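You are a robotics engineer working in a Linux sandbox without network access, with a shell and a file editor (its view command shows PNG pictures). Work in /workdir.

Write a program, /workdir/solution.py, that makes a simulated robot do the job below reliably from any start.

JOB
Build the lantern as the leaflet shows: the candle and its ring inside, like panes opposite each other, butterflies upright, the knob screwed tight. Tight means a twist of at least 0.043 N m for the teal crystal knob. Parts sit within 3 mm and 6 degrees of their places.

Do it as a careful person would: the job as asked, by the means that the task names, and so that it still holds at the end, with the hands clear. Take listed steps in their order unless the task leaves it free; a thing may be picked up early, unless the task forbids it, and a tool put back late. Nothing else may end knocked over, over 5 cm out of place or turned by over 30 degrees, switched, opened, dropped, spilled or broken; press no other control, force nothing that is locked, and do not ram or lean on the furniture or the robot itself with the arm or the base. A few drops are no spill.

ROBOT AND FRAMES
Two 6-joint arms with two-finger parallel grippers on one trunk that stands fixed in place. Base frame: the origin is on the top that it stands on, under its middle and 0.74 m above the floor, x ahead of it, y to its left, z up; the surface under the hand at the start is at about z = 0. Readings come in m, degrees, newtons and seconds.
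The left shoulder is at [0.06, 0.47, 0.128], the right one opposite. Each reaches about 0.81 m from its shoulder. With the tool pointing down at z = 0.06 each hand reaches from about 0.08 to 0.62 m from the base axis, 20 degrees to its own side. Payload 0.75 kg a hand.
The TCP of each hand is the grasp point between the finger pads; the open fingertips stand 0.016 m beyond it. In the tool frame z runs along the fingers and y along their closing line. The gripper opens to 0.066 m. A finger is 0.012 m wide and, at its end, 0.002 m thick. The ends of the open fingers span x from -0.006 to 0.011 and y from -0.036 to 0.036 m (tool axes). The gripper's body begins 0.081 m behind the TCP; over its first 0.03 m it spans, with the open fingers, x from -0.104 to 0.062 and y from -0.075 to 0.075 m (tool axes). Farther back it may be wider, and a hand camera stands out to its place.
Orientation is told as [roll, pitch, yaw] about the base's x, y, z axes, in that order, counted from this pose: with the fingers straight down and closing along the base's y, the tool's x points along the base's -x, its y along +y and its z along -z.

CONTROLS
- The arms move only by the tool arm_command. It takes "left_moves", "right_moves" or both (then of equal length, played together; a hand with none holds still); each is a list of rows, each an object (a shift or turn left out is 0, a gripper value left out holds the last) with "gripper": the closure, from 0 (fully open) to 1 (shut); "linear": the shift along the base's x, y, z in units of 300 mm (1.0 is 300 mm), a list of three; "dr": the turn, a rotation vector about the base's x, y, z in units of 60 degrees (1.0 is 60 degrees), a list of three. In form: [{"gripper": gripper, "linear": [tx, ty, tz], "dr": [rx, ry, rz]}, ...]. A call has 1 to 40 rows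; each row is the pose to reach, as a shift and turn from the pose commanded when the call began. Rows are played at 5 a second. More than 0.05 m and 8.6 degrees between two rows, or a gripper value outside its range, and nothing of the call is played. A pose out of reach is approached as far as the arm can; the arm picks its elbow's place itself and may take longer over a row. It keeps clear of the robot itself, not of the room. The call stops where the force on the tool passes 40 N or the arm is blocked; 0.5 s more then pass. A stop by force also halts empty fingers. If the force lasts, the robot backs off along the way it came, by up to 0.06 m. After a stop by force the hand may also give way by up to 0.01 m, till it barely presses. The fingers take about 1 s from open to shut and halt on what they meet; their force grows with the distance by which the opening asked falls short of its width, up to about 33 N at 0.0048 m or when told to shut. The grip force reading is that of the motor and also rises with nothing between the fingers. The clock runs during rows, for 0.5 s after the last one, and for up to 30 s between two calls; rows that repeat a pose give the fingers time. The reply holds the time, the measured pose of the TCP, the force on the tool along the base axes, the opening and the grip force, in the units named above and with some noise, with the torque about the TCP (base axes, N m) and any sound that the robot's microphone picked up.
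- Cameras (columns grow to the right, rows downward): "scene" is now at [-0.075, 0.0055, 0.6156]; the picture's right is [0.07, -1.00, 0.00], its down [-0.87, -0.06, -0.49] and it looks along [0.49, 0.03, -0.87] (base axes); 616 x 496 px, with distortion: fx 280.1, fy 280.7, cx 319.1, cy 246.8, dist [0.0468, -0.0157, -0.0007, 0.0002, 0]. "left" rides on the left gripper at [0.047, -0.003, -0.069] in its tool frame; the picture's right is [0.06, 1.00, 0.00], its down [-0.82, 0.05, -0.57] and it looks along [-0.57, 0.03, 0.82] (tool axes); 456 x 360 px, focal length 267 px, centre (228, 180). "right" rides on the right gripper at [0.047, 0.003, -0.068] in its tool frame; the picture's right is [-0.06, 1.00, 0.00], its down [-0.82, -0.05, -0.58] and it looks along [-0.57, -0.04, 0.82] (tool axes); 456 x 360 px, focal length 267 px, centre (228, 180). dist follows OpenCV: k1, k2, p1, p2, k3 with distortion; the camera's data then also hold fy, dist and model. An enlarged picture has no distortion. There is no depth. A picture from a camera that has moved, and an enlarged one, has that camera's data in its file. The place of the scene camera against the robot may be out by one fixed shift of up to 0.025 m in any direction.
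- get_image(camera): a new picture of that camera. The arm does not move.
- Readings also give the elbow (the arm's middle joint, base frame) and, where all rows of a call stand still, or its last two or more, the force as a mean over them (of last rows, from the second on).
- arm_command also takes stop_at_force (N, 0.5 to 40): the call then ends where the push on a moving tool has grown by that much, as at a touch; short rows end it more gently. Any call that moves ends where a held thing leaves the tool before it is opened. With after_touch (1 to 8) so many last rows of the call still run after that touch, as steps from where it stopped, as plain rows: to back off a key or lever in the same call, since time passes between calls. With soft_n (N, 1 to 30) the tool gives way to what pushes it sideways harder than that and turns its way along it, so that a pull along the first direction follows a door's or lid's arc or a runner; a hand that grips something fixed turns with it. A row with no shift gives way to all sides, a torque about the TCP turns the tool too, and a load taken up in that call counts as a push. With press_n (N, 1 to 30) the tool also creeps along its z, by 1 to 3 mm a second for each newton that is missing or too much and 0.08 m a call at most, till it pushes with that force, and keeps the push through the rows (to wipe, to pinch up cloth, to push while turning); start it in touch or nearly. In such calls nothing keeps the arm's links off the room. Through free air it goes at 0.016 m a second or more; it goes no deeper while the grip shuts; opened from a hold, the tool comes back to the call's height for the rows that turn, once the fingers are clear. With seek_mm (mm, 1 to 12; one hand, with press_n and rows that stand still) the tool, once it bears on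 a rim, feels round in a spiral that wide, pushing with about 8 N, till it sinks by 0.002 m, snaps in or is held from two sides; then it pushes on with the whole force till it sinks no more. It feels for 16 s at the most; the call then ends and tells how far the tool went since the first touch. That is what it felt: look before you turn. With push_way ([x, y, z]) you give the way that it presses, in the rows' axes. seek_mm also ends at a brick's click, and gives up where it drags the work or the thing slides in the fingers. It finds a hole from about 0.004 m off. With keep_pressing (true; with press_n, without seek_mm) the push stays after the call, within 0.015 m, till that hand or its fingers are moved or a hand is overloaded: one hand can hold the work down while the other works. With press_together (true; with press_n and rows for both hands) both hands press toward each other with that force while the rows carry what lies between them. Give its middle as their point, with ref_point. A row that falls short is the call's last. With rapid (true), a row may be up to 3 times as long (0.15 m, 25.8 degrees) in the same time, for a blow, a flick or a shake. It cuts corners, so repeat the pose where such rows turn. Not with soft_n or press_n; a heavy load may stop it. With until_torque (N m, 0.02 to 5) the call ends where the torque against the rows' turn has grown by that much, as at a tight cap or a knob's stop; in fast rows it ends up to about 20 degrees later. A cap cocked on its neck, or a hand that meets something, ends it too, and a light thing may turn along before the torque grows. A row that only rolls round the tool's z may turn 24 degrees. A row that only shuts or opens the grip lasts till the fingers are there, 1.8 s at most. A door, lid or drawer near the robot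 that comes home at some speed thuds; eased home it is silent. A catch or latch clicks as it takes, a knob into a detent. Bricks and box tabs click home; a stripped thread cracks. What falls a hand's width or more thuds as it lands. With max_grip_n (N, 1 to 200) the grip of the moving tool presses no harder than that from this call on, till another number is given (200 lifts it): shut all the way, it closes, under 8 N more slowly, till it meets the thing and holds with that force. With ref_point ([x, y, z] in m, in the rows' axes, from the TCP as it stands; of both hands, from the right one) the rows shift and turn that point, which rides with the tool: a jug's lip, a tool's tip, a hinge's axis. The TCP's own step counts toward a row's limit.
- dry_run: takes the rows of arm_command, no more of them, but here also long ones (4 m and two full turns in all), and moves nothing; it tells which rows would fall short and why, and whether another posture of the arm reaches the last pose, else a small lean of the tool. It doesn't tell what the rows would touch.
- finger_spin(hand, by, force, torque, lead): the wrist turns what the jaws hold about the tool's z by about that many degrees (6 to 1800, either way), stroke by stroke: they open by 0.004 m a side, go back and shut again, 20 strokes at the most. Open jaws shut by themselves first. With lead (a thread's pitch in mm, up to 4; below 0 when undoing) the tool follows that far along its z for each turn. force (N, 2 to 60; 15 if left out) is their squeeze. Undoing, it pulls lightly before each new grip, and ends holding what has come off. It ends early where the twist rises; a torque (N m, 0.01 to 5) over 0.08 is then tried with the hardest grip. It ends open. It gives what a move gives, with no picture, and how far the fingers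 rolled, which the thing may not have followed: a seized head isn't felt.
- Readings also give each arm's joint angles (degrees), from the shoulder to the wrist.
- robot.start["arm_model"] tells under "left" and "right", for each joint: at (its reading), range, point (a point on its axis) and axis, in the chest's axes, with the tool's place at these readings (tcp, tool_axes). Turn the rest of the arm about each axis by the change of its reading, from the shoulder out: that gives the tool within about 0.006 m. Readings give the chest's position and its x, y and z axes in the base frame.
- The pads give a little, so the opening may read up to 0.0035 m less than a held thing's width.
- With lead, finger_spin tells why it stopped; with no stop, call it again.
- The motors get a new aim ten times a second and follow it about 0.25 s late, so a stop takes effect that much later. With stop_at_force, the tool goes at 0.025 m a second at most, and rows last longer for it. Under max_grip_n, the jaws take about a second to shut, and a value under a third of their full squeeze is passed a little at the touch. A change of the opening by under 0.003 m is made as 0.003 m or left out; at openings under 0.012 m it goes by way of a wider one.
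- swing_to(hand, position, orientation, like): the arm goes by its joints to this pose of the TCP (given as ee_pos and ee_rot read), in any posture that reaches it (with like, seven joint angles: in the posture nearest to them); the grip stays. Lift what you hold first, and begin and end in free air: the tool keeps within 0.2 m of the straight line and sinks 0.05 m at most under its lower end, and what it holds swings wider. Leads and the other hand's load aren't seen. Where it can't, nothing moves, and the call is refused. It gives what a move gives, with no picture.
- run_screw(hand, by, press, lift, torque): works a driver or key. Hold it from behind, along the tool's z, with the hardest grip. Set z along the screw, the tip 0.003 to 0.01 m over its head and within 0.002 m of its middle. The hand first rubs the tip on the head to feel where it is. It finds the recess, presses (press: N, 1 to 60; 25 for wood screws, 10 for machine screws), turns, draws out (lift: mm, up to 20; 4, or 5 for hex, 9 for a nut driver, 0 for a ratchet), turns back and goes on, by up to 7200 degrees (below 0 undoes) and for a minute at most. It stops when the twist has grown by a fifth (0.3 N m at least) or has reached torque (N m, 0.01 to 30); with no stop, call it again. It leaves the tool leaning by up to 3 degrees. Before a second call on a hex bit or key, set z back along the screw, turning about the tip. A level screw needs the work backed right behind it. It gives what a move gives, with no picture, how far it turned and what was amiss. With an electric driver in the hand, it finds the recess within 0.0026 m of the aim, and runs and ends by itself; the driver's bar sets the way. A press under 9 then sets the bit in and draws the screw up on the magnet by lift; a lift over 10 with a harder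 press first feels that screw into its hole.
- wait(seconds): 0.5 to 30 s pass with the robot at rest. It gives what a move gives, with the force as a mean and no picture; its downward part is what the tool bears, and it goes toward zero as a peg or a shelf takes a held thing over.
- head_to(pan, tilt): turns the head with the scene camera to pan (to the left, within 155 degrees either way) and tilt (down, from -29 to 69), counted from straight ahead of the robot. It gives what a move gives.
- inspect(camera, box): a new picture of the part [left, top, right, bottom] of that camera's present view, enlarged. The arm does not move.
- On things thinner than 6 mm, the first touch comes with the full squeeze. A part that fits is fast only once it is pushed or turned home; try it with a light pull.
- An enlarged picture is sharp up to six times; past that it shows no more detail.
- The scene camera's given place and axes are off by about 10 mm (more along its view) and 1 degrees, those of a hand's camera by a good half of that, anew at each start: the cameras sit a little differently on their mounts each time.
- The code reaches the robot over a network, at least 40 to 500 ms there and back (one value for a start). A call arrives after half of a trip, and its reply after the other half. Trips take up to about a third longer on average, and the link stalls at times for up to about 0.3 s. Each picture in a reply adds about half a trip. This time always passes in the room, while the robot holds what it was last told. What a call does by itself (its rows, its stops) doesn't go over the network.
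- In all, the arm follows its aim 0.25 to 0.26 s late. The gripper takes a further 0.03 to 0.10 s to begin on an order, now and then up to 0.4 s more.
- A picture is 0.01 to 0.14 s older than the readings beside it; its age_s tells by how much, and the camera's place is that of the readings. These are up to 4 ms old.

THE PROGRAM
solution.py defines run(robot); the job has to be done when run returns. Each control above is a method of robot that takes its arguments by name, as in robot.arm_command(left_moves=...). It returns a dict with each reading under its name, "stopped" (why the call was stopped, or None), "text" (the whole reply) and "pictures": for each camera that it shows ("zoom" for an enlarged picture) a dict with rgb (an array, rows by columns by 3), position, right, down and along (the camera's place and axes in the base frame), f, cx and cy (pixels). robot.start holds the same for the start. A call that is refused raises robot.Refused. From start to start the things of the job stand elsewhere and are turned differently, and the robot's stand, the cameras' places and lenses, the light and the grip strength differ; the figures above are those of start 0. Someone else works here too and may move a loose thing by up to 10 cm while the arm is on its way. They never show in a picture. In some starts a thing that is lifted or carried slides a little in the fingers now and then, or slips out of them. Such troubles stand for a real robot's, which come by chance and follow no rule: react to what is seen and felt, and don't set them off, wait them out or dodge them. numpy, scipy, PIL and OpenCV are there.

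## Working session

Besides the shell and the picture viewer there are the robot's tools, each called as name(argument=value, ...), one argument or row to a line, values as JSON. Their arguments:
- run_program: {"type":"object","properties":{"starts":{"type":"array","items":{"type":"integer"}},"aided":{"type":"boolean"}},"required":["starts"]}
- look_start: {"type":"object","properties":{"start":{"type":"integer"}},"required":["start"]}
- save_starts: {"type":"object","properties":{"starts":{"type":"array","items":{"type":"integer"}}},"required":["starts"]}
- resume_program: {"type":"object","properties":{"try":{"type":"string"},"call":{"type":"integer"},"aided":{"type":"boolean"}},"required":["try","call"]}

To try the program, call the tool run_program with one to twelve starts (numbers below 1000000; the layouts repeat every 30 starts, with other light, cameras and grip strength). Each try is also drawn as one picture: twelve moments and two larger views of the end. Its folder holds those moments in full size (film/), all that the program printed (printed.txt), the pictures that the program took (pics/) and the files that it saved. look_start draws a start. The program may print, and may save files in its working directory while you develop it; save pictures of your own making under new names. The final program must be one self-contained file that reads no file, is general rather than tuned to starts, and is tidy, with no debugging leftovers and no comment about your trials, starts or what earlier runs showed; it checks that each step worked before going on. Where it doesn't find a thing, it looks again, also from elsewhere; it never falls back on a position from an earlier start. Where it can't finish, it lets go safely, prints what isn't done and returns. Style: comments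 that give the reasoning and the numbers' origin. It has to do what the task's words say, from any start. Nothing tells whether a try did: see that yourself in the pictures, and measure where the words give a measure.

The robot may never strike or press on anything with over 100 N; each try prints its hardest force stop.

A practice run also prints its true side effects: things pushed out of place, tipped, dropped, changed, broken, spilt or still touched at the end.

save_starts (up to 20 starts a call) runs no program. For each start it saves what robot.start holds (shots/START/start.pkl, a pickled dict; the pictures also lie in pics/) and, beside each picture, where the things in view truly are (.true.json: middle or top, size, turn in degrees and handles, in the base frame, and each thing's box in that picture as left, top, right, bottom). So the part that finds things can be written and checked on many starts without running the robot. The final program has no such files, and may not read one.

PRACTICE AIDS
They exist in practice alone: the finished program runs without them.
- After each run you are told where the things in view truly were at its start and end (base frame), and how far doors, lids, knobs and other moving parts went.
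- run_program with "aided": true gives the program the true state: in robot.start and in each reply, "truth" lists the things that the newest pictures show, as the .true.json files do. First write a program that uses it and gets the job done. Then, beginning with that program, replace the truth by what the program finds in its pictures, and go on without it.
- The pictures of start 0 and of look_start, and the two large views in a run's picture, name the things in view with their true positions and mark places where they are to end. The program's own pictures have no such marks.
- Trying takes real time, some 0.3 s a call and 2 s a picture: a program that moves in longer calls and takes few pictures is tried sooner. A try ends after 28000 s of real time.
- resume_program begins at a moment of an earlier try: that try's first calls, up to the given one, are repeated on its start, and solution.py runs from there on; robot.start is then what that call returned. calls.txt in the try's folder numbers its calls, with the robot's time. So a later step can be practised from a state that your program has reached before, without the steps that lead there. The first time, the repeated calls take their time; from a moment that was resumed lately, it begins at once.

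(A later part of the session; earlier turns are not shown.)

```bash
cd /workdir && cat src/d_arm.py src/e_bench.py
```

```text
# ----------------------------------------------------------------------------------------- arms

# Links, from robot.start["arm_model"]. The elbow sits 59.55 mm ahead of the upper arm's axis.
UPPER_ARM, UPPER_BEND = np.hypot(0.05955, 0.3), np.arctan2(0.05955, 0.3)
FOREARM, WRIST_TO_TCP = 0.3, 0.1998
# Waist, shoulder, elbow, forearm roll, wrist pitch, wrist roll. Narrower than the joints' ranges: a
# stretched arm reads nearly the 40 N that stop a call, one folded by 153 degrees is halted by its own
# foot, and a straight wrist is a singularity.
LOWEST = np.array([-110, -45, 38, -150, 14, -170]) * DEG
HIGHEST = np.array([110, 66, 149, 150, 122, 170]) * DEG
FULLY_OPEN = 66 * MM
# The joints' stiffness in N m a radian, as usual for this make of arm; it gives the 0.56 N/mm measured at the tool.
STIFFNESS = np.array([43, 265, 227, 10, 37, 10])

# The hand in tool axes (mm), from pictures of one hand by the other. All but the fingers, which
# have to work close to things, are drawn 5 mm too large.
FINGERS = {side: hull(*(oblong(width, thickness, z, y=side * (inside + thickness / 2))
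                        for width, thickness, z, inside in ((12, 2, 16, 0), (58, 24, -25, 1),
                                                            (50, 29, -42, 2), (46, 27, -80, 3))), spacing=6 * MM)
           for side in (1, -1)}
HAND = [block(68, 160, -108, -75, x=-1), block(40, 30, -99, -65, x=47), block(90, 58, -143, -87, x=-78),
        block(70, 50, -135, -100, x=-11), rod(90, -230, -125, sides=8, spacing=15 * MM)]
FOREARM_LINK = rod(70, -30, 330, sides=6, spacing=20 * MM)

# How wrong the readings may be, as spreads: six joint offsets, the sag of shoulder and elbow under
# their load, the pose of the arm's foot and that of the camera on the hand.
ERROR_SPREAD = np.r_[[1.5 * DEG] * 6, [2 * DEG] * 2, [7 * MM] * 3, [0.7 * DEG] * 3, [5 * MM] * 3, [0.5 * DEG] * 3]


def weight_on(joints):
    """The arm's weight about the shoulder and the elbow, in kg m, by rough link masses."""
    _, shoulder, elbow, roll, pitch, _ = joints
    slope = shoulder + elbow
    hand = np.sin(slope) * np.cos(pitch) + np.cos(slope) * np.sin(pitch) * np.cos(roll)
    about_elbow = 1.3 * FOREARM * np.sin(slope) + 0.08 * hand
    return np.array([about_elbow + 2.2 * UPPER_ARM * np.sin(shoulder + UPPER_BEND), about_elbow])


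class Arm:
    """One arm with its gripper and camera. Poses going in and out are true ones, not readings."""

    def __init__(self, robot, side, readings):
        self.robot, self.side, self.readings = robot, side, readings
        self.sign = 1 if side == 'left' else -1
        self.shoulder = shift(0.06, 0.47 * self.sign, 0.128)
        self.rest = shift(0.27, 0.34 * self.sign, 0.28) @ pointing(-30 * DEG * self.sign, 0)
        self.commanded = self.read_pose()
        picture = readings['pictures'][side]
        self.mount = inverse(self.commanded) @ read_camera(picture)
        self.focal_length, self.picture_size = picture['f'], np.array(picture['rgb'].shape[1::-1])
        self.errors = np.zeros(len(ERROR_SPREAD))
        self.learnt_lag = np.zeros((2, 6))  # for each joint, when rising and when falling
        self.other = None  # the other arm
        self.load = None  # the thing in the hand
        self.in_hand = None  # its pose in tool axes

    def reading(self, name):
        return self.readings[f'{self.side}_{name}']

    def read_pose(self):
        pose = shift(*self.reading('ee_pos'))
        pose[:3, :3] = Rotation.from_euler('xyz', self.reading('ee_rot'), degrees=True).as_matrix()
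        return pose @ pointing(0, 0)

    def elbow_at(self, joints):
        return self.shoulder @ turn(Z, joints[0]) @ turn(Y, joints[1]) @ shift(0.05955, 0, 0.3) @ turn(Y, joints[2])

    def forward(self, joints):
        """The tool's pose on a flawless arm."""
        return (self.elbow_at(joints) @ shift(z=FOREARM) @ turn(Z, joints[3]) @ turn(Y, joints[4])
                @ turn(Z, joints[5]) @ shift(z=WRIST_TO_TCP))

    def backward(self, pose):
        """The joints of a flawless arm, elbow up; a pose out of reach gives a straight arm."""
        x, y, z = apply(pose, (0, 0, -WRIST_TO_TCP)) - self.shoulder[:3, 3]
        cosine = (x * x + y * y + z * z - UPPER_ARM ** 2 - FOREARM ** 2) / (2 * UPPER_ARM * FOREARM)
        bend = np.arccos(np.clip(cosine, -1, 1))
        waist, elbow = np.arctan2(y, x), bend + UPPER_BEND
        shoulder = (np.arctan2(np.hypot(x, y), z) - UPPER_BEND
                    - np.arctan2(FOREARM * np.sin(bend), UPPER_ARM + FOREARM * np.cos(bend)))
        wrist = turn(Y, -shoulder - elbow) @ turn(Z, -waist) @ pose
        return np.array([waist, shoulder, elbow, np.arctan2(wrist[Y, Z], wrist[X, Z]),
                         np.arccos(np.clip(wrist[Z, Z], -1, 1)), np.arctan2(wrist[Z, Y], -wrist[Z, X])])

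    @property
    def joints(self):
        """The joint readings, worked back from the tool's pose, which is read more finely."""
        return self.backward(self.read_pose())

    def misreading(self, joints):
        return self.errors[:6] + np.r_[0, self.errors[6:8] * weight_on(joints), 0, 0, 0]

    def tool_at(self, joints):
        foot = self.shoulder @ motion(self.errors[8:14]) @ inverse(self.shoulder)
        return foot @ self.forward(joints + self.misreading(joints))

    def joints_for(self, tool):
        true = self.backward(self.shoulder @ inverse(self.shoulder @ motion(self.errors[8:14])) @ tool)
        return true - self.misreading(true - self.misreading(true))

    @property
    def tool(self):
        return self.tool_at(self.joints)

    @property
    def held(self):
        """The pose of the load."""
        return self.tool @ self.in_hand

    def camera_on(self, tool):
        return tool @ self.mount @ motion(self.errors[14:])

    @staticmethod
    def allows(joints, grace=0.0):
        """Within limits, and not leaning out to the wall, which it meets 130 mm beside its shoulder."""
        leans_out = -0.3 * np.sin(joints[1]) * abs(np.sin(joints[0]))
        return bool(((joints > LOWEST - grace) & (joints < HIGHEST + grace)).all()
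                    and leans_out < 90 * MM + 0.1 * grace)

    def reaches(self, tool):
        return self.allows(self.joints_for(tool))

    def bearing(self, point):
        """The yaw at which the arm faces a point."""
        return np.arctan2(point[Y] - self.shoulder[Y, 3], point[X] - self.shoulder[X, 3])

    def eased(self, tool):
        """The pose itself or, if it is a little out of reach, leaning by as little as brings it within."""
        pivot = shift(*tool[:3, 3]) @ turn(Z, self.bearing(tool[:3, 3]))
        leaning = (pivot @ turn(Y, -lean * DEG) @ inverse(pivot) @ tool for lean in range(10))
        return next((pose for pose in leaning if self.allows(self.joints_for(pose), -6 * DEG)), tool)

    def solids(self, joints=None, opening=None, loaded=False):
        """Fingers, hand and forearm in that posture (or as they are), with the load if asked."""
        joints = self.joints if joints is None else joints
        opening = self.reading('opening') if opening is None else opening
        tool = self.tool_at(joints)
        solids = [finger.at(tool @ shift(y=side * opening / 2)) for side, finger in FINGERS.items()]
        solids += [solid.at(tool) for solid in HAND] + [FOREARM_LINK.at(self.elbow_at(joints))]
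        # A load may have slid down in the fingers by 3 cm unnoticed.
        return solids + [solid for slid in (0, -30 * MM) if loaded and self.load
                         for solid in self.load.shape.at(raised(tool @ self.in_hand, slid))]

    def settle(self):
        """Rows count from the commanded pose, which no reading tells; a swing on the spot makes it known."""
        self.commanded = self.read_pose()
        with contextlib.suppress(self.robot.Refused):
            self.readings.update(self.robot.swing_to(hand=self.side, position=self.reading('ee_pos'),
                                                     orientation=self.reading('ee_rot'),
                                                     like=self.reading('joint angles')))

    def play(self, poses, opening=None, **options):
        """Commands these poses in turn. Returns why the arm stopped short, or None."""
        rows = []
        for pose in poses:
            rows += straight(rows[-1] if rows else self.commanded, pose, 48 * MM, 8.4 * DEG)
        # Twenty rows turn by less than half a circle, so their rotation vectors stay unambiguous.
        for first in range(0, len(rows), 20):
            steps = [difference(self.commanded, pose) for pose in rows[first:first + 20]]
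            grip = {} if opening is None else {'gripper': float(np.clip(1 - opening / FULLY_OPEN, 0, 1))}
            moves = [dict(linear=(step[:3] / 0.3).tolist(), dr=(step[3:] / (60 * DEG)).tolist(), **grip)
                     for step in steps]
            reply = self.robot.arm_command(**{f'{self.side}_moves': moves}, **options)
            self.commanded = rows[first:first + 20][-1]
            self.readings.update(reply)
            if reply['stopped'] or 'out of reach' in reply['text']:
                # Either one changes the commanded poses by centimetres, a stop those of both arms.
                self.settle()
                self.other.settle()
                return reply['stopped'] or 'fell short of its aim'
        return None

    def move(self, poses, opening=None, **options):
        stopped = self.play(poses, opening, **options)
        if stopped:
            raise Trouble(f'the {self.side} arm {stopped}')

    def lag(self, joints, way):
        """How far each joint comes to rest above its command, having moved that way (1 up, -1 down).

        Friction holds a joint short of its command. At the shoulder it cancels the arm's weight on
        the way forward and adds to it on the way back, by as much as 20 mm at the tool.
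        """
        rising = np.array([-0.22, 0, -0.25, -0.3, -0.4, -0.3]) * DEG
        falling = np.array([0.22, 0.9 + 2.2 * weight_on(joints)[0], 0.9, 0.3, 0.4, 0.3]) * DEG
        return (1 + way) / 2 * (rising + self.learnt_lag[0]) + (1 - way) / 2 * (falling + self.learnt_lag[1])

    def follow(self, postures, free=True, opening=None):
        """Moves through these joint readings. A move that ends in free air refines the lags."""
        ways = np.clip(np.diff([self.joints, *postures], axis=0) / (0.08 * DEG), -1, 1)
        poses = [self.forward(joints - self.lag(joints, way)) for joints, way in zip(postures, ways)]
        self.move(poses + poses[-1:] * 3, opening)  # the arm creeps on for another 0.6 s
        if free:
            miss = np.clip(self.joints - postures[-1], -0.8 * DEG, 0.8 * DEG)
            self.learnt_lag += 0.6 * miss * np.clip([1 + ways[-1], 1 - ways[-1]], 0, 1)
            self.learnt_lag = np.clip(self.learnt_lag, -1.5 * DEG, 1.5 * DEG)

    def line(self, goal, pace=20 * MM, **options):
        """Moves the tool straight to a pose, by `pace` in each row."""
        postures = [self.joints_for(tool) for tool in straight(self.tool, goal, pace)]
        if not all(self.allows(joints, 8 * DEG) for joints in postures):
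            raise Trouble(f'the {self.side} arm cannot go there in a straight line')
        self.follow(postures, **options)

    def line_up(self, goal, back, within, tip=np.eye(4)):
        """Comes up to 4 mm short of a goal from the side `back`, until a tip (in tool axes) is in line.

        Only a run-up from the same side leaves the joints' friction as it will be for the rest of
        the way. Tells whether the tool got there; what holds it back must not be learnt as lag.
        """
        learnt, held_back = self.learnt_lag.copy(), 0
        for attempt in range(10):
            for short in (10 * MM, 4 * MM):
                self.line(shift(*(short * back)) @ goal, 10 * MM)
            miss = difference(goal @ tip, self.tool @ tip)[:3]
            if miss @ back > 7 * MM:
                held_back += 1
            elif np.linalg.norm(np.cross(miss, back)) < within * 1.17 ** attempt:
                return True
            if held_back == 3:
                break
        self.learnt_lag = learnt
        return False

    def nudge(self, way):
        """A short step onward; it leaves the joints' friction as it is, and so keeps the line best."""
        step = self.joints_for(shift(*way) @ self.tool) - self.joints_for(self.tool)
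        self.move([self.forward(self.backward(self.commanded) + step)] * 4)

    def press(self, force):
        """Pushes straight down for a moment. Merely aiming lower would also push sideways, by two fifths."""
        aim, joints = self.commanded, self.backward(self.commanded)
        levers = np.array([self.forward(joints + nudge)[Z, 3] - aim[Z, 3] for nudge in 1e-4 * np.eye(6)]) / 1e-4
        self.move([self.forward(joints - force * levers / STIFFNESS)] * 4 + [aim] * 2)

    def grip(self, opening, force=200):
        """Opens or shuts the fingers, and returns the opening they came to."""
        if self.play([self.commanded], opening, max_grip_n=force):
            self.move([self.commanded], opening, max_grip_n=force)  # a stop has halted the fingers too
        return self.reading('opening')

    def roll(self, angle, pitch=0.0, **options):
        """Rolls the hand clockwise about the fingers' axis, advancing by `pitch` in a turn."""
        steps = np.linspace(0, angle, int(abs(angle) / (8 * DEG)) + 2)[1:]
        return self.play([self.commanded @ turn(Z, step) @ shift(z=pitch * step / (2 * np.pi)) for step in steps],
                         **options)

    def twist(self, angle, pitch):
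        """Follows a thread. Returns the angle turned, and whether it ended at a firm stop.

        The stop is set at nearly twice the 0.043 N m that count as tight. At about the same twist
        the pads ride over the knob's corners, which is told as the knob leaving the tool.
        """
        before = self.joints[5]
        stopped = self.roll(angle, pitch, until_torque=0.08)
        if stopped and 'torque' not in stopped and 'left the tool' not in stopped:
            raise Trouble(f'the {self.side} arm {stopped}')
        return self.joints[5] - before, bool(stopped)

    def photograph(self, points=None):
        """A picture, enlarged as far as still shows the points."""
        camera, size = self.camera_on(self.tool), self.picture_size
        if points is not None:
            local = apply(inverse(camera), points)
            pixels = np.clip(size / 2 + self.focal_length * local[:, :2] / np.maximum(local[:, 2:], 10 * MM), 0, size)
            half = size / 2 * max(*np.ptp(pixels, axis=0) / size, 0.2)
            if half[X] < 0.48 * size[X]:
                middle = np.clip((pixels.min(0) + pixels.max(0)) / 2, half, size - half)
                box = np.clip([middle - half, middle + half], 0, size).ravel().tolist()
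                return self.robot.inspect(camera=self.side, box=box)['pictures']['zoom']
        return self.robot.get_image(camera=self.side)['pictures'][self.side]


# ------------------------------------------------------------------------------------ the bench

TABLE = block(1000, 1400, -50, 0, x=250, spacing=1.0)
MAST = hull(circle(100, 0, 8), circle(100, 90, 8), oblong(200, 100, 700, x=-70), spacing=20 * MM)
FEET = [rod(width, 0, height, sides=8, spacing=20 * MM).at(shift(0.06, y))
        for y in (0.47, -0.47) for width, height in ((215, 25), (145, 160))]
# Until things are found, all below the posts' tips (147 mm) and an uncalibrated arm's error is taken as full.
UNKNOWN = block(1000, 1400, -50, 175, x=250, spacing=1.0)
# The leaflet leans back by 30 degrees, from just behind the board's far edge. In the board's axes.
LEAFLET = hull(oblong(200, 600, 0, x=262, y=20), oblong(50, 600, 275, x=337, y=20), spacing=20 * MM)
NEAREST_BOARD = shift(0.21)  # a board can lie no nearer than against the mast
TRAVEL_GAP = 15 * MM  # covers how far an arm strays from its path on the move
ABOVE_FINGERS = 14 * DEG  # things are looked at this far above the picture's middle, clear of the fingers


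class Thing:
    """Something on the bench. `on` is the board, rack or base that carries it."""

    def __init__(self, shape):
        self.shape, self.pose, self.on = shape, None, None
        self.lost = True  # not found yet, or no longer at its pose
        self.slot = None  # the rack that it was last taken from, and its pose there

    @property
    def name(self):
        return self.shape.name

    @property
    def middle(self):
        return self.shape.middle(self.pose)


def around(shape, pose, margin):
    """Points that enclose a thing with a margin."""
    points = np.vstack([solid.points[::3] for solid in shape.at(pose)])
    return np.vstack([points + margin * way for way in np.r_[np.eye(3), -np.eye(3)]])


def shortest_way(places, free):
    """The indices of a way from the first place to the second, or None. A leg is tested only when its turn comes."""
    lengths = np.linalg.norm(places[:, None] - places, axis=2)
    queue, reached = [(0, 0, [0])], set()
    while queue:
        _, length, way = heapq.heappop(queue)
        if way[-1] not in reached and (len(way) == 1 or free(*way[-2:])):
            if way[-1] == 1:
                return way
            reached.add(way[-1])
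            for k, onward in enumerate(length + lengths[way[-1]]):
                heapq.heappush(queue, (onward + lengths[k, 1], onward, way + [k]))
    return None


class Bench:
    """Keeps track of where things are, and moves the arms about without touching them."""

    def __init__(self, robot):
        readings = dict(robot.start)
        self.arms = [Arm(robot, side, readings) for side in ('left', 'right')]
        self.arms[1].other, self.arms[0].other = self.arms
        self.board, self.base = Thing(BOARD), Thing(BASE)
        self.things = [self.board, self.base]
        self.surveyed = False
        self.chance = np.random.default_rng(0)

    def riders(self, thing):
        return [rider for rider in self.things if rider.on is thing]

    def place(self, thing, pose):
        """Notes a new pose, for the thing and all that is fitted to it."""
        for rider in self.riders(thing):
            self.place(rider, pose @ inverse(thing.pose) @ rider.pose)
        thing.pose, thing.lost = pose, False

    def look_of(self, thing):
        """The shape of a thing together with what is fitted to it."""
        parts = [(part.shape, inverse(thing.pose) @ part.pose) for part in self.riders(thing)]
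        return assembly(thing.shape, parts) if parts else thing.shape

    def solids(self, but=()):
        """The solids of the things at rest."""
        but = [*but, *(arm.load for arm in self.arms)]
        known = [thing for thing in self.things if not thing.lost and thing not in but]
        return [MAST, *FEET] + [solid for thing in known for solid in thing.shape.at(thing.pose)]

    def leaflet(self):
        return LEAFLET.at(NEAREST_BOARD if self.board.pose is None else self.board.pose)

    def obstacles(self, but=()):
        return self.solids(but) + [self.leaflet(), TABLE if self.surveyed else UNKNOWN]

    # ---- travel

    def route(self, arm, goal, obstacles, opening):
        """Postures that lead to the goal joints with room to spare, or None.

        The way may go over stations: first the natural ones, up and back from both its ends, then
        more and more random ones.
        """
        def room(joints):
            return gap(arm.solids(joints, opening, loaded=True), obstacles, TRAVEL_GAP)

        def roomy(joints):
            # Only near its two ends may the way be as tight as it is there.
            needed = min(TRAVEL_GAP, *(tight + 50 * MM * np.abs(joints - end)[:3].max() for end, tight in ends))
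            return arm.allows(joints, grace) and room(joints) >= needed

        def leg(first, last):
            # At the arm's full reach, 4 degrees of waist or shoulder are one row's 48 mm.
            count = int(max(np.abs(stations[last] - stations[first]) / DEG / (4, 4, 6, 8, 8, 8))) + 1
            return np.linspace(stations[first], stations[last], count + 1)[1:]

        stations = [arm.joints, goal]
        # The arm may be outside its limits, as it can be at the start; then it must only get no farther out.
        grace = next(excess for excess in itertools.count(0, DEG) if arm.allows(stations[0], excess)) + 4 * DEG
        ends = [(joints, room(joints) - 2 * MM) for joints in stations]
        free = functools.cache(lambda first, last: all(map(roomy, leg(first, last))))
        options = [arm.joints_for(arm.rest)]
        for joints in stations:
            options += [arm.joints_for(raised(arm.tool_at(joints), rise * MM) @ shift(z=-back * MM))
                        for rise, back in ((30, 0), (70, 0), (130, 0), (0, 50), (50, 50), (110, 70))]
            options += [joints + np.array([0, -back, fold, 0, 0, 0]) * DEG for back, fold in ((15, 0), (30, 15))]
        for count in (0, 15, 40, 100):
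            centres = [*self.chance.choice(stations, 2 * count), *stations[:2] * count]
            options += [self.chance.normal(centre, self.chance.uniform(3, 20) * DEG) for centre in centres]
            stations, options = stations + [joints for joints in options if arm.allows(joints) and roomy(joints)], []
            way = shortest_way(np.array(stations) * (2, 2, 1.5, 1, 1, 0.5), free)
            if way:
                return [joints for pair in zip(way, way[1:]) for joints in leg(*pair)]
        return None

    def travel(self, arm, tool, opening=None):
        """Takes the hand to a pose through free air, first sending the other arm off if need be."""
        other, goal, widest = arm.other, arm.joints_for(tool), max(opening or 0, arm.reading('opening'))
        taken = gap(arm.solids(goal, widest, loaded=True), other.solids(loaded=True)) < 8 * MM
        postures = None if taken else self.route(arm, goal, self.obstacles() + other.solids(loaded=True), widest)
        if postures:
            arm.follow(postures, opening=opening)
        elif tool is not arm.rest and not self.resting(other) and not other.load:
            self.send_to_rest(other)
            self.travel(arm, tool, opening)
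        else:
            raise NoWay(f'there is no free way for the {arm.side} arm')

    @staticmethod
    def resting(arm):
        return apart(arm.tool, arm.rest)[0] < 40 * MM

    def send_to_rest(self, arm):
        if not self.resting(arm):
            self.travel(arm, arm.rest)

    def make_room(self, arm, needed):
        """Sends the other arm to rest if it is close to the solids that this one will need."""
        if gap(needed, arm.other.solids(loaded=True)) < 25 * MM:
            with contextlib.suppress(NoWay):
                self.send_to_rest(arm.other)

    # ---- looking

    def viewpoints(self, arm, target, distances, tilts):
        """Tool poses within reach from which the camera sees a point, with the lines of sight."""
        for yaw, tilt, distance in itertools.product(range(-160, 161, 20), tilts, distances):
            attitude = pointing(arm.bearing(target) + yaw * DEG, tilt * DEG)
            camera = arm.camera_on(attitude)
            sight = camera[:3, :3] @ (0, -np.sin(ABOVE_FINGERS), np.cos(ABOVE_FINGERS))
            tool = shift(*(target - distance * sight - camera[:3, 3])) @ attitude
            if arm.reaches(tool):
                yield tool, sight, distance

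    def go_and_look(self, arms, target, distances, dislike, keep_off=()):
        """Takes one of the arms to the free viewpoint least disliked, counting the way there too."""
        options = []
        for arm in arms:
            joints = arm.joints
            for tool, sight, distance in self.viewpoints(arm, target, distances, range(-35, 56, 15)):
                way = np.abs(arm.joints_for(tool) - joints).max()
                options.append((dislike(sight, distance) + 0.15 * way, arm, tool))
        obstacles = self.obstacles() + list(keep_off)
        for _, arm, tool in sorted(options, key=lambda option: option[0]):
            if gap(arm.solids(arm.joints_for(tool), FULLY_OPEN), obstacles) > 20 * MM:
                with contextlib.suppress(NoWay):
                    self.travel(arm, tool, FULLY_OPEN)
                    return arm
        raise Trouble('there is no free place to look from')

    def view(self, arm, points=None):
        return View(arm.photograph(points), arm, [solid for each in self.arms for solid in each.solids()])

    def look_down(self, target, distance, points=None, unlike=()):
        """A view from above with an empty hand; from another side than the views `unlike`."""
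        def dislike(sight, away):
            hidden = any(solid.entry(target - away * sight, sight[None])[0] < away - 30 * MM for solid in solids)
            return (np.arccos(-sight[Z]) + 4 * abs(away - distance) + hidden
                    + 3 * sum(max(35 * DEG - angle_between(sight, target - view.eye), 0) for view in unlike))

        solids = self.solids()
        arm = self.go_and_look([arm for arm in self.arms if not arm.load], target,
                               distance * np.array([0.85, 1, 1.25, 1.6]), dislike)
        sight_line = hull(target + grid(40 * MM, 40 * MM), [arm.camera_on(arm.tool)[:3, 3]], spacing=20 * MM)
        self.make_room(arm, [sight_line])
        return self.view(arm, points)

    def look_across(self, arm, key_points, points, keep_off, unlike=()):
        """A view, from the side and past the other hand, of the key points of its work."""
        def dislike(sight, away):
            eye = target - away * sight
            hidden = np.min([solid.entry(eye, key_points - eye) for solid in solids], axis=0) < 0.97
            edge_on = 0 if unlike else (1 - spreads[0] / spreads[1]) * abs(unit(sight[:2]) @ axes[:, 1])
            alike = sum(max(60 * DEG - angle_between(sight * (1, 1, 0), (target - view.eye) * (1, 1, 0)), 0)
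                        for view in unlike)
            # A little chance keeps a second try from repeating the first one's mistake.
            return (2 * hidden.mean() + abs(np.arcsin(-sight[Z]) - 25 * DEG) + 3 * away + edge_on ** 2 + 2 * alike
                    + self.chance.uniform(0, 0.15))

        target, solids = key_points.mean(0), self.solids() + arm.other.solids()
        spreads, axes = np.linalg.eigh(np.cov(key_points[:, :2].T))
        self.go_and_look([arm], target, (0.22, 0.27, 0.33), dislike, keep_off)
        return self.view(arm, points)
```

```bash
cd /workdir && cat src/f_find.py src/g_plan.py
```

```text
# ------------------------------------------------------------------------- calibrating, finding

# Spreads for fit(), in level axes about a thing's middle.
ANYHOW = np.r_[[4 * MM] * 3, 4 * DEG, 4 * DEG, 8 * DEG]
LEANING = np.r_[4 * MM, 4 * MM, 1 * MM, 5 * DEG, 5 * DEG, 8 * DEG]
LEVEL = np.r_[4 * MM, 4 * MM, 0.4 * MM, 0.2 * DEG, 0.2 * DEG, 8 * DEG]
SEEN = 0.55  # things in plain view meet 0.7 to 0.9 of their outline, chance fits under 0.45
CLEARLY = 0.06  # so much more of its outline has to be met before a thing is believed to have moved
# Points whose views cover the part of the bench that the hands can reach, the middle first.
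LOOKOUTS = [(0.30, -0.02), (0.42, -0.10), (0.40, -0.33), (0.27, -0.37), (0.16, -0.28), (0.07, -0.20), (0.18, -0.12),
            (0.16, 0.05), (0.04, 0.18), (0.16, 0.22), (0.28, 0.30), (0.40, 0.22)]
BENCH_MIDDLE, BENCH_REACH = np.array([0.27, 0, 0]), 0.48
TILE = 44 * MM  # within this a thing's picture keeps its form, so that scan() need only shift it


def peaks(scores, poses, shifts, count):
    """The best-scoring poses of a scan, without their close neighbours."""
    best = []
    for k in np.argsort(-scores.max(1))[:20 * count]:
        pose = shift(*shifts[scores[k].argmax()]) @ poses[k]
        if len(best) < count and all((apart(pose, earlier) > (8 * MM, 25 * DEG)).any() for earlier in best):
            best.append(pose)
    return best


def best_of(fits):
    return max(fits, key=lambda pair: pair[1], default=(None, 0))


def nearest_twin(shape, pose, reference):
    return min(shape.twins(pose), key=lambda twin: apart(twin, reference)[1])


class Sighting:
    """Where 24 points on the edges of a thing showed in a view."""

    def __init__(self, thing, shape, seen_at, view):
        seen_at = nearest_twin(shape, seen_at, thing.pose)
        points, tangents = shape.edges(seen_at, view.eye)
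        shown = np.flatnonzero(view.sees(points))
        shown = shown[np.linspace(0, len(shown) - 1, 24).astype(int)]
        self.thing, self.view, self.points = thing, view, apply(inverse(seen_at), points[shown])
        self.pixels, _, self.normals = view.outline(points[shown], tangents[shown])

    def misses(self):
        """How many pixels off those edges the present calibration puts the points."""
        view, arm = self.view, self.view.arm
        local = apply(inverse(arm.camera_on(arm.tool_at(view.joints))) @ self.thing.pose, self.points)
        return ((view.centre + view.f * local[:, :2] / local[:, 2:] - self.pixels) * self.normals).sum(1)


class Finder(Bench):
    """Finds things with the hand cameras."""

    def __init__(self, robot):
        super().__init__(robot)
        self.candle, self.ring, self.roof, self.knob = (Thing(shape) for shape in (CANDLE, RING, ROOF, KNOB))
        self.posts, self.panes = ([Thing(shape) for _ in SLOTS] for shape in (POST, PANE))
        self.racks = [Thing(POST_RACK), Thing(PANE_RACK)]
        self.things += [self.candle, self.ring, *self.posts, *self.panes, self.roof, self.knob, *self.racks]
        self.sightings = []

    # ---- calibration

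    def spot_base(self, view, near, reach):
        """The base's pose as a camera sees it whose own pose is still off by centimetres, or None."""
        view.hide([])
        poses = [shift(*(near + tile)) @ shift(z=lift * MM) @ turn(Z, yaw * DEG)
                 for tile in grid(reach, TILE) for lift in (-16, 0, 16, 32) for yaw in range(0, 90, 6)]
        shifts = grid(TILE / 2, 4 * MM)
        fits = []
        for pose in peaks(scan(BASE, poses, shifts, view, 3 * MM), poses, shifts, 8):
            for width in (5 * MM, 2 * MM):
                pose, share = fit(BASE, pose, [view], shift(*BASE.middle(pose)), 3 * ANYHOW, width)
            fits.append((pose, share))
        pose, share = best_of(fits)
        return pose if share > 0.68 else None  # the roof, as wide but without a cup, gets up to 0.6

    def find_base_roughly(self):
        for x, y in LOOKOUTS:
            target = np.array([x, y, 0])
            pose = self.spot_base(self.look_down(target, 0.33), target, 4 * TILE)
            if pose is not None:
                self.place(self.base, pose)
                return
        raise Trouble('the base is nowhere to be seen')

    def sight_base(self, arm, count):
        """Pictures of the base from postures as unlike each other as possible."""
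        obstacles, target = self.obstacles(), self.base.middle
        postures = np.array([arm.joints_for(tool) for tool, _, _ in
                             self.viewpoints(arm, target, (0.2, 0.25, 0.3, 0.35), range(-50, 21, 10))])
        postures = postures[[gap(arm.solids(joints, FULLY_OPEN), obstacles) > 20 * MM for joints in postures]]
        chosen = [self.chance.integers(len(postures))]
        while len(chosen) < count:
            unlike = np.linalg.norm((postures[:, None] - postures[chosen]) * (3, 3, 3, 2, 2, 1), axis=2)
            chosen.append(unlike.min(1).argmax())
        self.send_to_rest(arm.other)
        sightings = []
        for joints in sorted(postures[chosen], key=lambda joints: joints[5]):
            self.travel(arm, arm.tool_at(joints), FULLY_OPEN)
            view = self.view(arm, around(BASE, self.base.pose, 35 * MM))
            pose = self.spot_base(view, target * (1, 1, 0), TILE)
            if pose is not None:
                sightings.append(Sighting(self.base, BASE, pose, view))
        return sightings

    def adjust(self, sightings):
        """Fits both arms' errors and the places of the things sighted; returns each sighting's miss in pixels."""
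        def misses(values):
            for arm, errors in zip(self.arms, values[:unknowns].reshape(2, -1)):
                arm.errors = errors * ERROR_SPREAD
            for thing, (x, y, yaw) in zip(things, values[unknowns:].reshape(-1, 3)):
                thing.pose = shift(x, y, BOARD_TOP if thing is self.base else 0) @ turn(Z, yaw)
            return np.array([sighting.misses() for sighting in sightings])

        things, unknowns = list({sighting.thing: None for sighting in sightings}), 2 * len(ERROR_SPREAD)
        values = np.concatenate([arm.errors / ERROR_SPREAD for arm in self.arms]
                                + [(*thing.pose[:2, 3], heading(thing.pose)) for thing in things])
        trust = 1
        for tolerated in (8, 3, 1, 1):
            # A point is good to 0.6 pixels. Sightings that stay far off are given less and less weight.
            values = least_squares(lambda v: np.r_[(misses(v) * trust).ravel() / 0.6, v[:unknowns]], values,
                                   x_scale='jac', max_nfev=4).x
            miss = np.sqrt((misses(values) ** 2).mean(1))
            trust = 1 / (1 + (miss[:, None] / tolerated) ** 2)
        return miss

    def calibrate(self):
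        """Finds the base and calibrates the arms on it; 7 views give 42 numbers for each arm's 20 errors."""
        for arm in self.arms:
            arm.errors = np.zeros(len(ERROR_SPREAD))
        self.find_base_roughly()
        self.sightings = [sighting for arm in self.arms for sighting in self.sight_base(arm, 7)]
        misses = self.adjust(self.sightings) if self.sightings else []
        agreeing = [sighting.view.arm for sighting, miss in zip(self.sightings, misses) if miss < 1.5]
        if min(agreeing.count(arm) for arm in self.arms) < 5:
            raise Trouble('the sightings of the base do not agree')

    # ---- finding

    def screen(self, thing, view):
        """Lets the leaflet and all other things hide what lies behind them; returns the things' solids."""
        others = self.solids(but=[thing, *self.riders(thing)])
        view.hide(others + [self.leaflet()])
        return others

    def candidates(self, thing, attitude, view, centre, reach):
        """Poses, with their shares, at which the view may show a loose thing within reach of a point."""
        def shows(spot):
            if angle_between(view.eye - spot, UP) > 45 * DEG and reach:
                return False
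            colours = np.vstack([view.colours(spot + shifts + (0, 0, z * MM)) for z in (20, 55)])
            return (shape.colour(colours).sum() if shape.colour else len(colours)) > 8

        def levels(spot):
            over = [top.high[Z] * (top.distance(spot + shifts + (0, 0, top.high[Z] - 4 * MM)) < 0) for top in tops]
            return np.unique(np.max(over, axis=0))

        def coloured(pose):
            passed = shape.colour(view.colours(apply(pose, shape.swatch))) if shape.colour else np.ones(1)
            return min(1, 2 * passed.sum() / (len(passed) + 1))

        shape, others = self.look_of(thing), self.screen(thing, view)
        # Only what has fallen may lie on the base or on a rack.
        tops = [self.board] if thing.pose is None else [self.board, self.base, *self.racks]
        tops = [top.shape.at(top.pose)[0] for top in tops if top is not thing]
        # A large thing is sought in steps twice as coarse. Turns go by two steps at its rim.
        tile = TILE * (2 if shape.radius > 60 * MM else 1)
        pitch, shifts = tile / 12, grid(tile / 2, tile / 12)
        span = 2 * np.pi / (shape.folds if attitude is UPRIGHT else 1)
        yaws = np.linspace(0, span, int(span * shape.radius / (2 * pitch)) + 1, endpoint=False)
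        poses = [shift(spot[X], spot[Y], level) @ turn(Z, yaw) @ attitude
                 for spot in centre * (1, 1, 0) + grid(reach, tile) if shows(spot)
                 for level in levels(spot) for yaw in yaws]
        guesses = peaks(scan(shape, poses, shifts, view, 0.7 * pitch), poses, shifts, 6) if poses else []
        fits = [self.refine(shape, guess, view) for guess in guesses]
        fits = [(pose, share * coloured(pose)) for pose, share in fits]
        return [(pose, share) for pose, share in fits if share > 0.8 * SEEN and gap(shape.at(pose), others) > -5 * MM]

    @staticmethod
    def refine(shape, pose, view):
        """Fits a thing at rest: level on the top under it, unless it clearly leans, as over an edge."""
        level = fit(shape, pose, [view], shift(*shape.middle(pose)), LEVEL, 3 * MM)
        leaning = fit(shape, level[0], [view], shift(*shape.middle(pose)), LEANING, 3 * MM)
        return leaning if leaning[1] > level[1] + CLEARLY else level

    def look_closely(self, thing, attitude, guess):
        """The pose near a guess that two close views from different sides agree on, or None."""
        shape, views, poses = self.look_of(thing), [], []
        for _ in range(2):
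            views.append(self.look_down(shape.middle(guess), 0.27, around(shape, guess, 30 * MM), views))
            found = self.candidates(thing, attitude, views[-1], shape.middle(guess), 0)
            if not found:
                return None
            poses += [pose for pose, _ in found]
        fits = [[self.refine(shape, pose, view) for view in views] for pose in poses]
        pose, share = best_of((first[0], (first[1] + second[1]) / 2) for first, second in fits
                              if apart(first[0], second[0])[0] < 8 * MM)
        return pose if share > SEEN else None

    def confirm(self, thing, views, centre, reach):
        """Follows up what the views suggest within reach of a point. Tells whether the thing was found."""
        shape = thing.shape
        for attitude in ATTITUDES[shape]:
            guesses = [guess for view in views for guess in self.candidates(thing, attitude, view, centre, reach)]
            for _ in range(2):
                if guesses:
                    guess = best_of(guesses)[0]
                    pose = self.look_closely(thing, attitude, guess)
                    if pose is not None:
                        self.place(thing, pose if thing.pose is None else nearest_twin(shape, pose, thing.pose))
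                        return True
                    guesses = [pair for pair in guesses
                               if np.linalg.norm(shape.middle(pair[0]) - shape.middle(guess)) > 25 * MM]
        return False

    def overview(self):
        """Views of the whole bench; no two rounds are alike, so the fingers hide other places."""
        return [self.look_down(np.r_[spot + self.chance.uniform(-25, 25, 2) * MM, 0], 0.33) for spot in LOOKOUTS]

    def lay_out(self, board):
        """Notes the racks where the kit has them on its board, with posts and panes 13 and 18 mm deep in them."""
        self.board.pose = board
        for rack, y in zip(self.racks, (125, -155)):
            rack.pose, rack.on = board @ shift(50 * MM, y * MM, BOARD_TOP), self.board
        for rack, parts, floor in zip(self.racks, (self.posts, self.panes), (9, 6)):
            for part, x in zip(parts, SLOTS):
                part.pose, part.on = rack.pose @ shift(x * MM, 0, floor * MM) @ turn(Z, np.pi / 2), rack

    def find_board(self, views):
        """Finds the board, which faces the robot. Its edges carry the calibration out over the whole bench."""
        for view in views:
            view.hide(BASE.at(self.base.pose) + [MAST])
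        self.lay_out(NEAREST_BOARD)
        shape, shifts = self.look_of(self.board), grid(TILE, 7 * MM)
        poses = [shift(*(BENCH_MIDDLE + tile)) @ turn(Z, yaw * DEG)
                 for tile in grid(4 * TILE, 2 * TILE) for yaw in np.arange(-15, 16, 1.5)]
        scores = sum(scan(shape, poses, shifts, view, 5 * MM) for view in views[::2])
        pose, _ = best_of(fit(shape, pose, views, shift(*pose[:3, 3]), LEVEL * (1, 1, 0, 0, 0, 1), 5 * MM)
                          for pose in peaks(scores, poses, shifts, 4))
        self.place(self.board, pose)
        sightings = list(self.sightings)
        for view in views:
            view.hide(self.solids(but=[self.board, *self.racks]))
            seen_at, share = fit(shape, pose, [view], shift(*view.eye), np.r_[[3 * MM] * 3, [0.5 * DEG] * 3], 4 * MM)
            if share > SEEN:
                sightings.append(Sighting(self.board, shape, seen_at, view))
        if len(sightings) < len(self.sightings) + len(views) / 2:
            raise Trouble('the sightings of the board do not agree')
        self.adjust(sightings)
        self.lay_out(self.board.pose)
        for view in views:
            view.camera = view.arm.camera_on(view.arm.tool_at(view.joints))

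    def sort_panes(self, views):
        """Above its butterfly a pane is grey, so the two panes that are least red there are the teal ones."""
        def redness(pane):
            colours = np.vstack([view.colours(apply(pane.pose, PANE.swatch)) for view in views
                                 if abs(apply(inverse(pane.pose), view.eye)[Y]) > 60 * MM] + [np.empty((0, 3))])
            if not len(colours):
                raise Trouble('the face of a pane was not in view')
            return np.median(colours[:, 0] / (colours[:, 1] + 1.0))

        views = views + [self.look_down(self.panes[k].middle, 0.27) for k in (0, -1)]
        for view in views:
            view.hide(self.solids())
        for k, pane in enumerate(sorted(self.panes, key=redness)):
            pane.shape = PANE if k < 2 else BUTTERFLY

    def survey(self):
        """Finds the board and the parts. A part that it misses is searched for when its turn comes."""
        views = self.overview()
        self.find_board(views)
        self.sort_panes(views)
        for thing in (self.roof, self.candle, self.ring, self.knob):
            self.confirm(thing, views, BENCH_MIDDLE, BENCH_REACH)
        self.surveyed = True

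    def search(self, thing):
        """Finds a lost thing: first around its last place, if it had one, then anywhere."""
        views = []
        while thing.pose is not None and len(views) < 3:
            views.append(self.look_down(thing.middle * (1, 1, 0), 0.33, unlike=views))
        if not (views and self.confirm(thing, views, thing.middle, 0.15)
                or self.confirm(thing, self.overview(), BENCH_MIDDLE, BENCH_REACH)):
            raise Trouble(f'the {thing.name} is nowhere to be seen')


# ------------------------------------------------------------------------------------- planning

# How each part is handled, in mm. The fingers take it at `height` above its foot, where it is `width`
# across, with that point `depth` beyond the TCP, but with no fingertip below `floor`. It first meets
# the lantern at `entry` above its seat.
Handling = collections.namedtuple('Handling', 'height width depth floor entry')
HANDLING = {shape: Handling(*np.multiply(sizes, MM)) for shape, sizes in {
    BASE: (23, 48, 13, 20, 0), CANDLE: (34, 38, 6, 10, 6), RING: (6, 48, 12, 1.5, 46), POST: (92, 16, 6, 20, 13),
    PANE: (84, 3, 6, 20, 107), BUTTERFLY: (84, 3, 6, 20, 107), ROOF: (33, 32, 10, 26, 9.5),
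    KNOB: (23.5, 27, 9, 5, 4)}.items()}
STAND_OFF = 35 * MM  # drawn back by this much, the fingertips are clear of any of the parts
LIFT = 55 * MM  # frees a part from the deepest rack (18 mm), even if it slides 3 cm in the fingers
HOVER = 30 * MM  # the least height above the entry; clears the posts' pegs, and the flame, which is 21 mm high
# Angles in degrees between the fingers and a part's axis; the large ones are for parts that lie.
TILTS = [0] + [side * tilt for side in (1, -1) for tilt in (10, 17, 24, 35, 45, 55, 66, 78, 90, 105)]

# Both arms reach this place well. The right one is a little nearer, as it must stand upright over the
# knob. Turned by 15 degrees, the lantern shows that arm, which has the panes on its side, a corner.
WORKPLACE = shift(0.265, -0.04, BOARD_TOP) @ turn(Z, 15 * DEG)

# grasp is the tool's pose in the part's axes; source and target are the twins of its poses to be used.
Plan = collections.namedtuple('Plan', 'cost arm thing tilt grasp source target')


def grasp_on(shape, tilt):
    handling = HANDLING[shape]
    grasp = shift(z=handling.height) @ pointing(0, tilt) @ shift(z=-handling.depth)
    return raised(grasp, max(handling.floor - apply(grasp, square(12, 16))[:, Z].min(), 0))


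def opening_for(shape, play):
    return min(HANDLING[shape].width + 2 * play, FULLY_OPEN)


def strain(joints):
    """Grows as the arm stretches, leans back, straightens its wrist or winds it up."""
    _, shoulder, _, roll, pitch, spin = joints / DEG
    excess = (shoulder - 20) / 30, (-15 - shoulder) / 30, (40 - pitch) / 25, abs(roll) / 150, (abs(spin) - 90) / 120
    return np.sum(np.maximum(excess, 0) ** 2)


class Planner(Finder):
    """Chooses the arm and the grasp with which a part gets from one pose to another."""

    def __init__(self, robot):
        super().__init__(robot)
        self.tried = collections.Counter()

    def easiest_twin(self, arm, thing, pose, grasp, play, rise):
        """The cost of working on a part at a pose with that grasp, and the twin for which it is least."""
        shape, options = thing.shape, []
        for twin in shape.twins(pose):
            tool = twin @ grasp
            postures = [arm.joints_for(each) for each in (tool, tool @ shift(z=-STAND_OFF), raised(tool, rise))]
            # The fingers must close level, or one of them would strike the top that the part is on.
            level = abs(tool[Z, Y]) < np.sin(9 * DEG)
            if level and angle_between(tool[:3, Z], -UP) < 70 * DEG and all(map(arm.allows, postures)):
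                options.append((max(map(strain, postures)) + 0.5 * (1 + tool[Z, Z]), postures, twin))
        best, opening = (np.inf, None), opening_for(shape, play)
        obstacles = self.obstacles(but=[thing]) if options else []
        for cost, postures, twin in sorted(options, key=lambda option: option[0]):
            if cost < best[0] and gap(arm.solids(postures[0], opening), obstacles, 1 * MM) > -0.5 * MM:
                # Room to spare is judged 6 mm higher, so that the top underneath does not count.
                postures[0] = arm.joints_for(raised(twin @ grasp, 6 * MM))
                room = min(gap(arm.solids(joints, opening), obstacles, 8 * MM) for joints in postures)
                cost += 2 * (1 - room / (8 * MM)) ** 2
                if room > 1 * MM and cost < best[0]:
                    best = cost, twin
        return best

    def plans(self, thing, source, target, shallower=0.0):
        """All ways to bring a part from one pose to another, the easiest first; a shallower grip if need be."""
        plans = []
        for arm, tilt in itertools.product(self.arms, TILTS):
            grasp = grasp_on(thing.shape, tilt * DEG) @ shift(z=-shallower)
            put, there = self.easiest_twin(arm, thing, target, grasp, 7 * MM, HANDLING[thing.shape].entry + HOVER)
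            if there is not None:
                pick, here = self.easiest_twin(arm, thing, source, grasp, 11 * MM, LIFT)
                if here is not None:
                    # A way that has failed gives place to the next best.
                    cost = pick + put + 0.5 * self.tried[arm, thing, tilt]
                    plans.append(Plan(cost, arm, thing, tilt, grasp, here, there))
        if plans or shallower:
            return sorted(plans, key=lambda plan: plan.cost)
        return self.plans(thing, source, target, 3 * MM)

    def free_places(self, thing, near, attitude, room):
        """Poses on the bare board with room around them, the nearest to a point first."""
        top, others = BOARD.at(self.board.pose)[0], self.solids(but=[self.board, thing])
        if thing is not self.base:
            others += BASE.at(WORKPLACE)
        for offset in sorted(grid(0.2, 10 * MM), key=np.linalg.norm):
            pose = shift(near[X] + offset[X], near[Y] + offset[Y], BOARD_TOP) @ attitude
            solids = thing.shape.at(pose)
            footprint = np.vstack([solid.points for solid in solids]) * (1, 1, 0) + UP * BOARD_TOP / 2
            if (all(top.distance(footprint + side).max() < 0 for side in grid(15 * MM, 15 * MM))
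                    and gap(solids, others, room) >= room):
                yield pose

    def relay(self, thing, target):
        """For a part that lies in the way or the wrong way round: a plan that lays it better, or None."""
        options = []
        for attitude, yaw in itertools.product(ATTITUDES[thing.shape], range(0, 360, 12)):
            near = self.chance.normal((thing.middle + BENCH_MIDDLE) / 2, 80 * MM)
            for place in itertools.islice(self.free_places(thing, near, turn(Z, yaw * DEG) @ attitude, 28 * MM), 1):
                for plan in self.plans(thing, thing.pose, place)[:1]:
                    options += [(plan, -plan.cost - onward.cost) for onward in self.plans(thing, place, target)]
        return best_of(options)[0]
```

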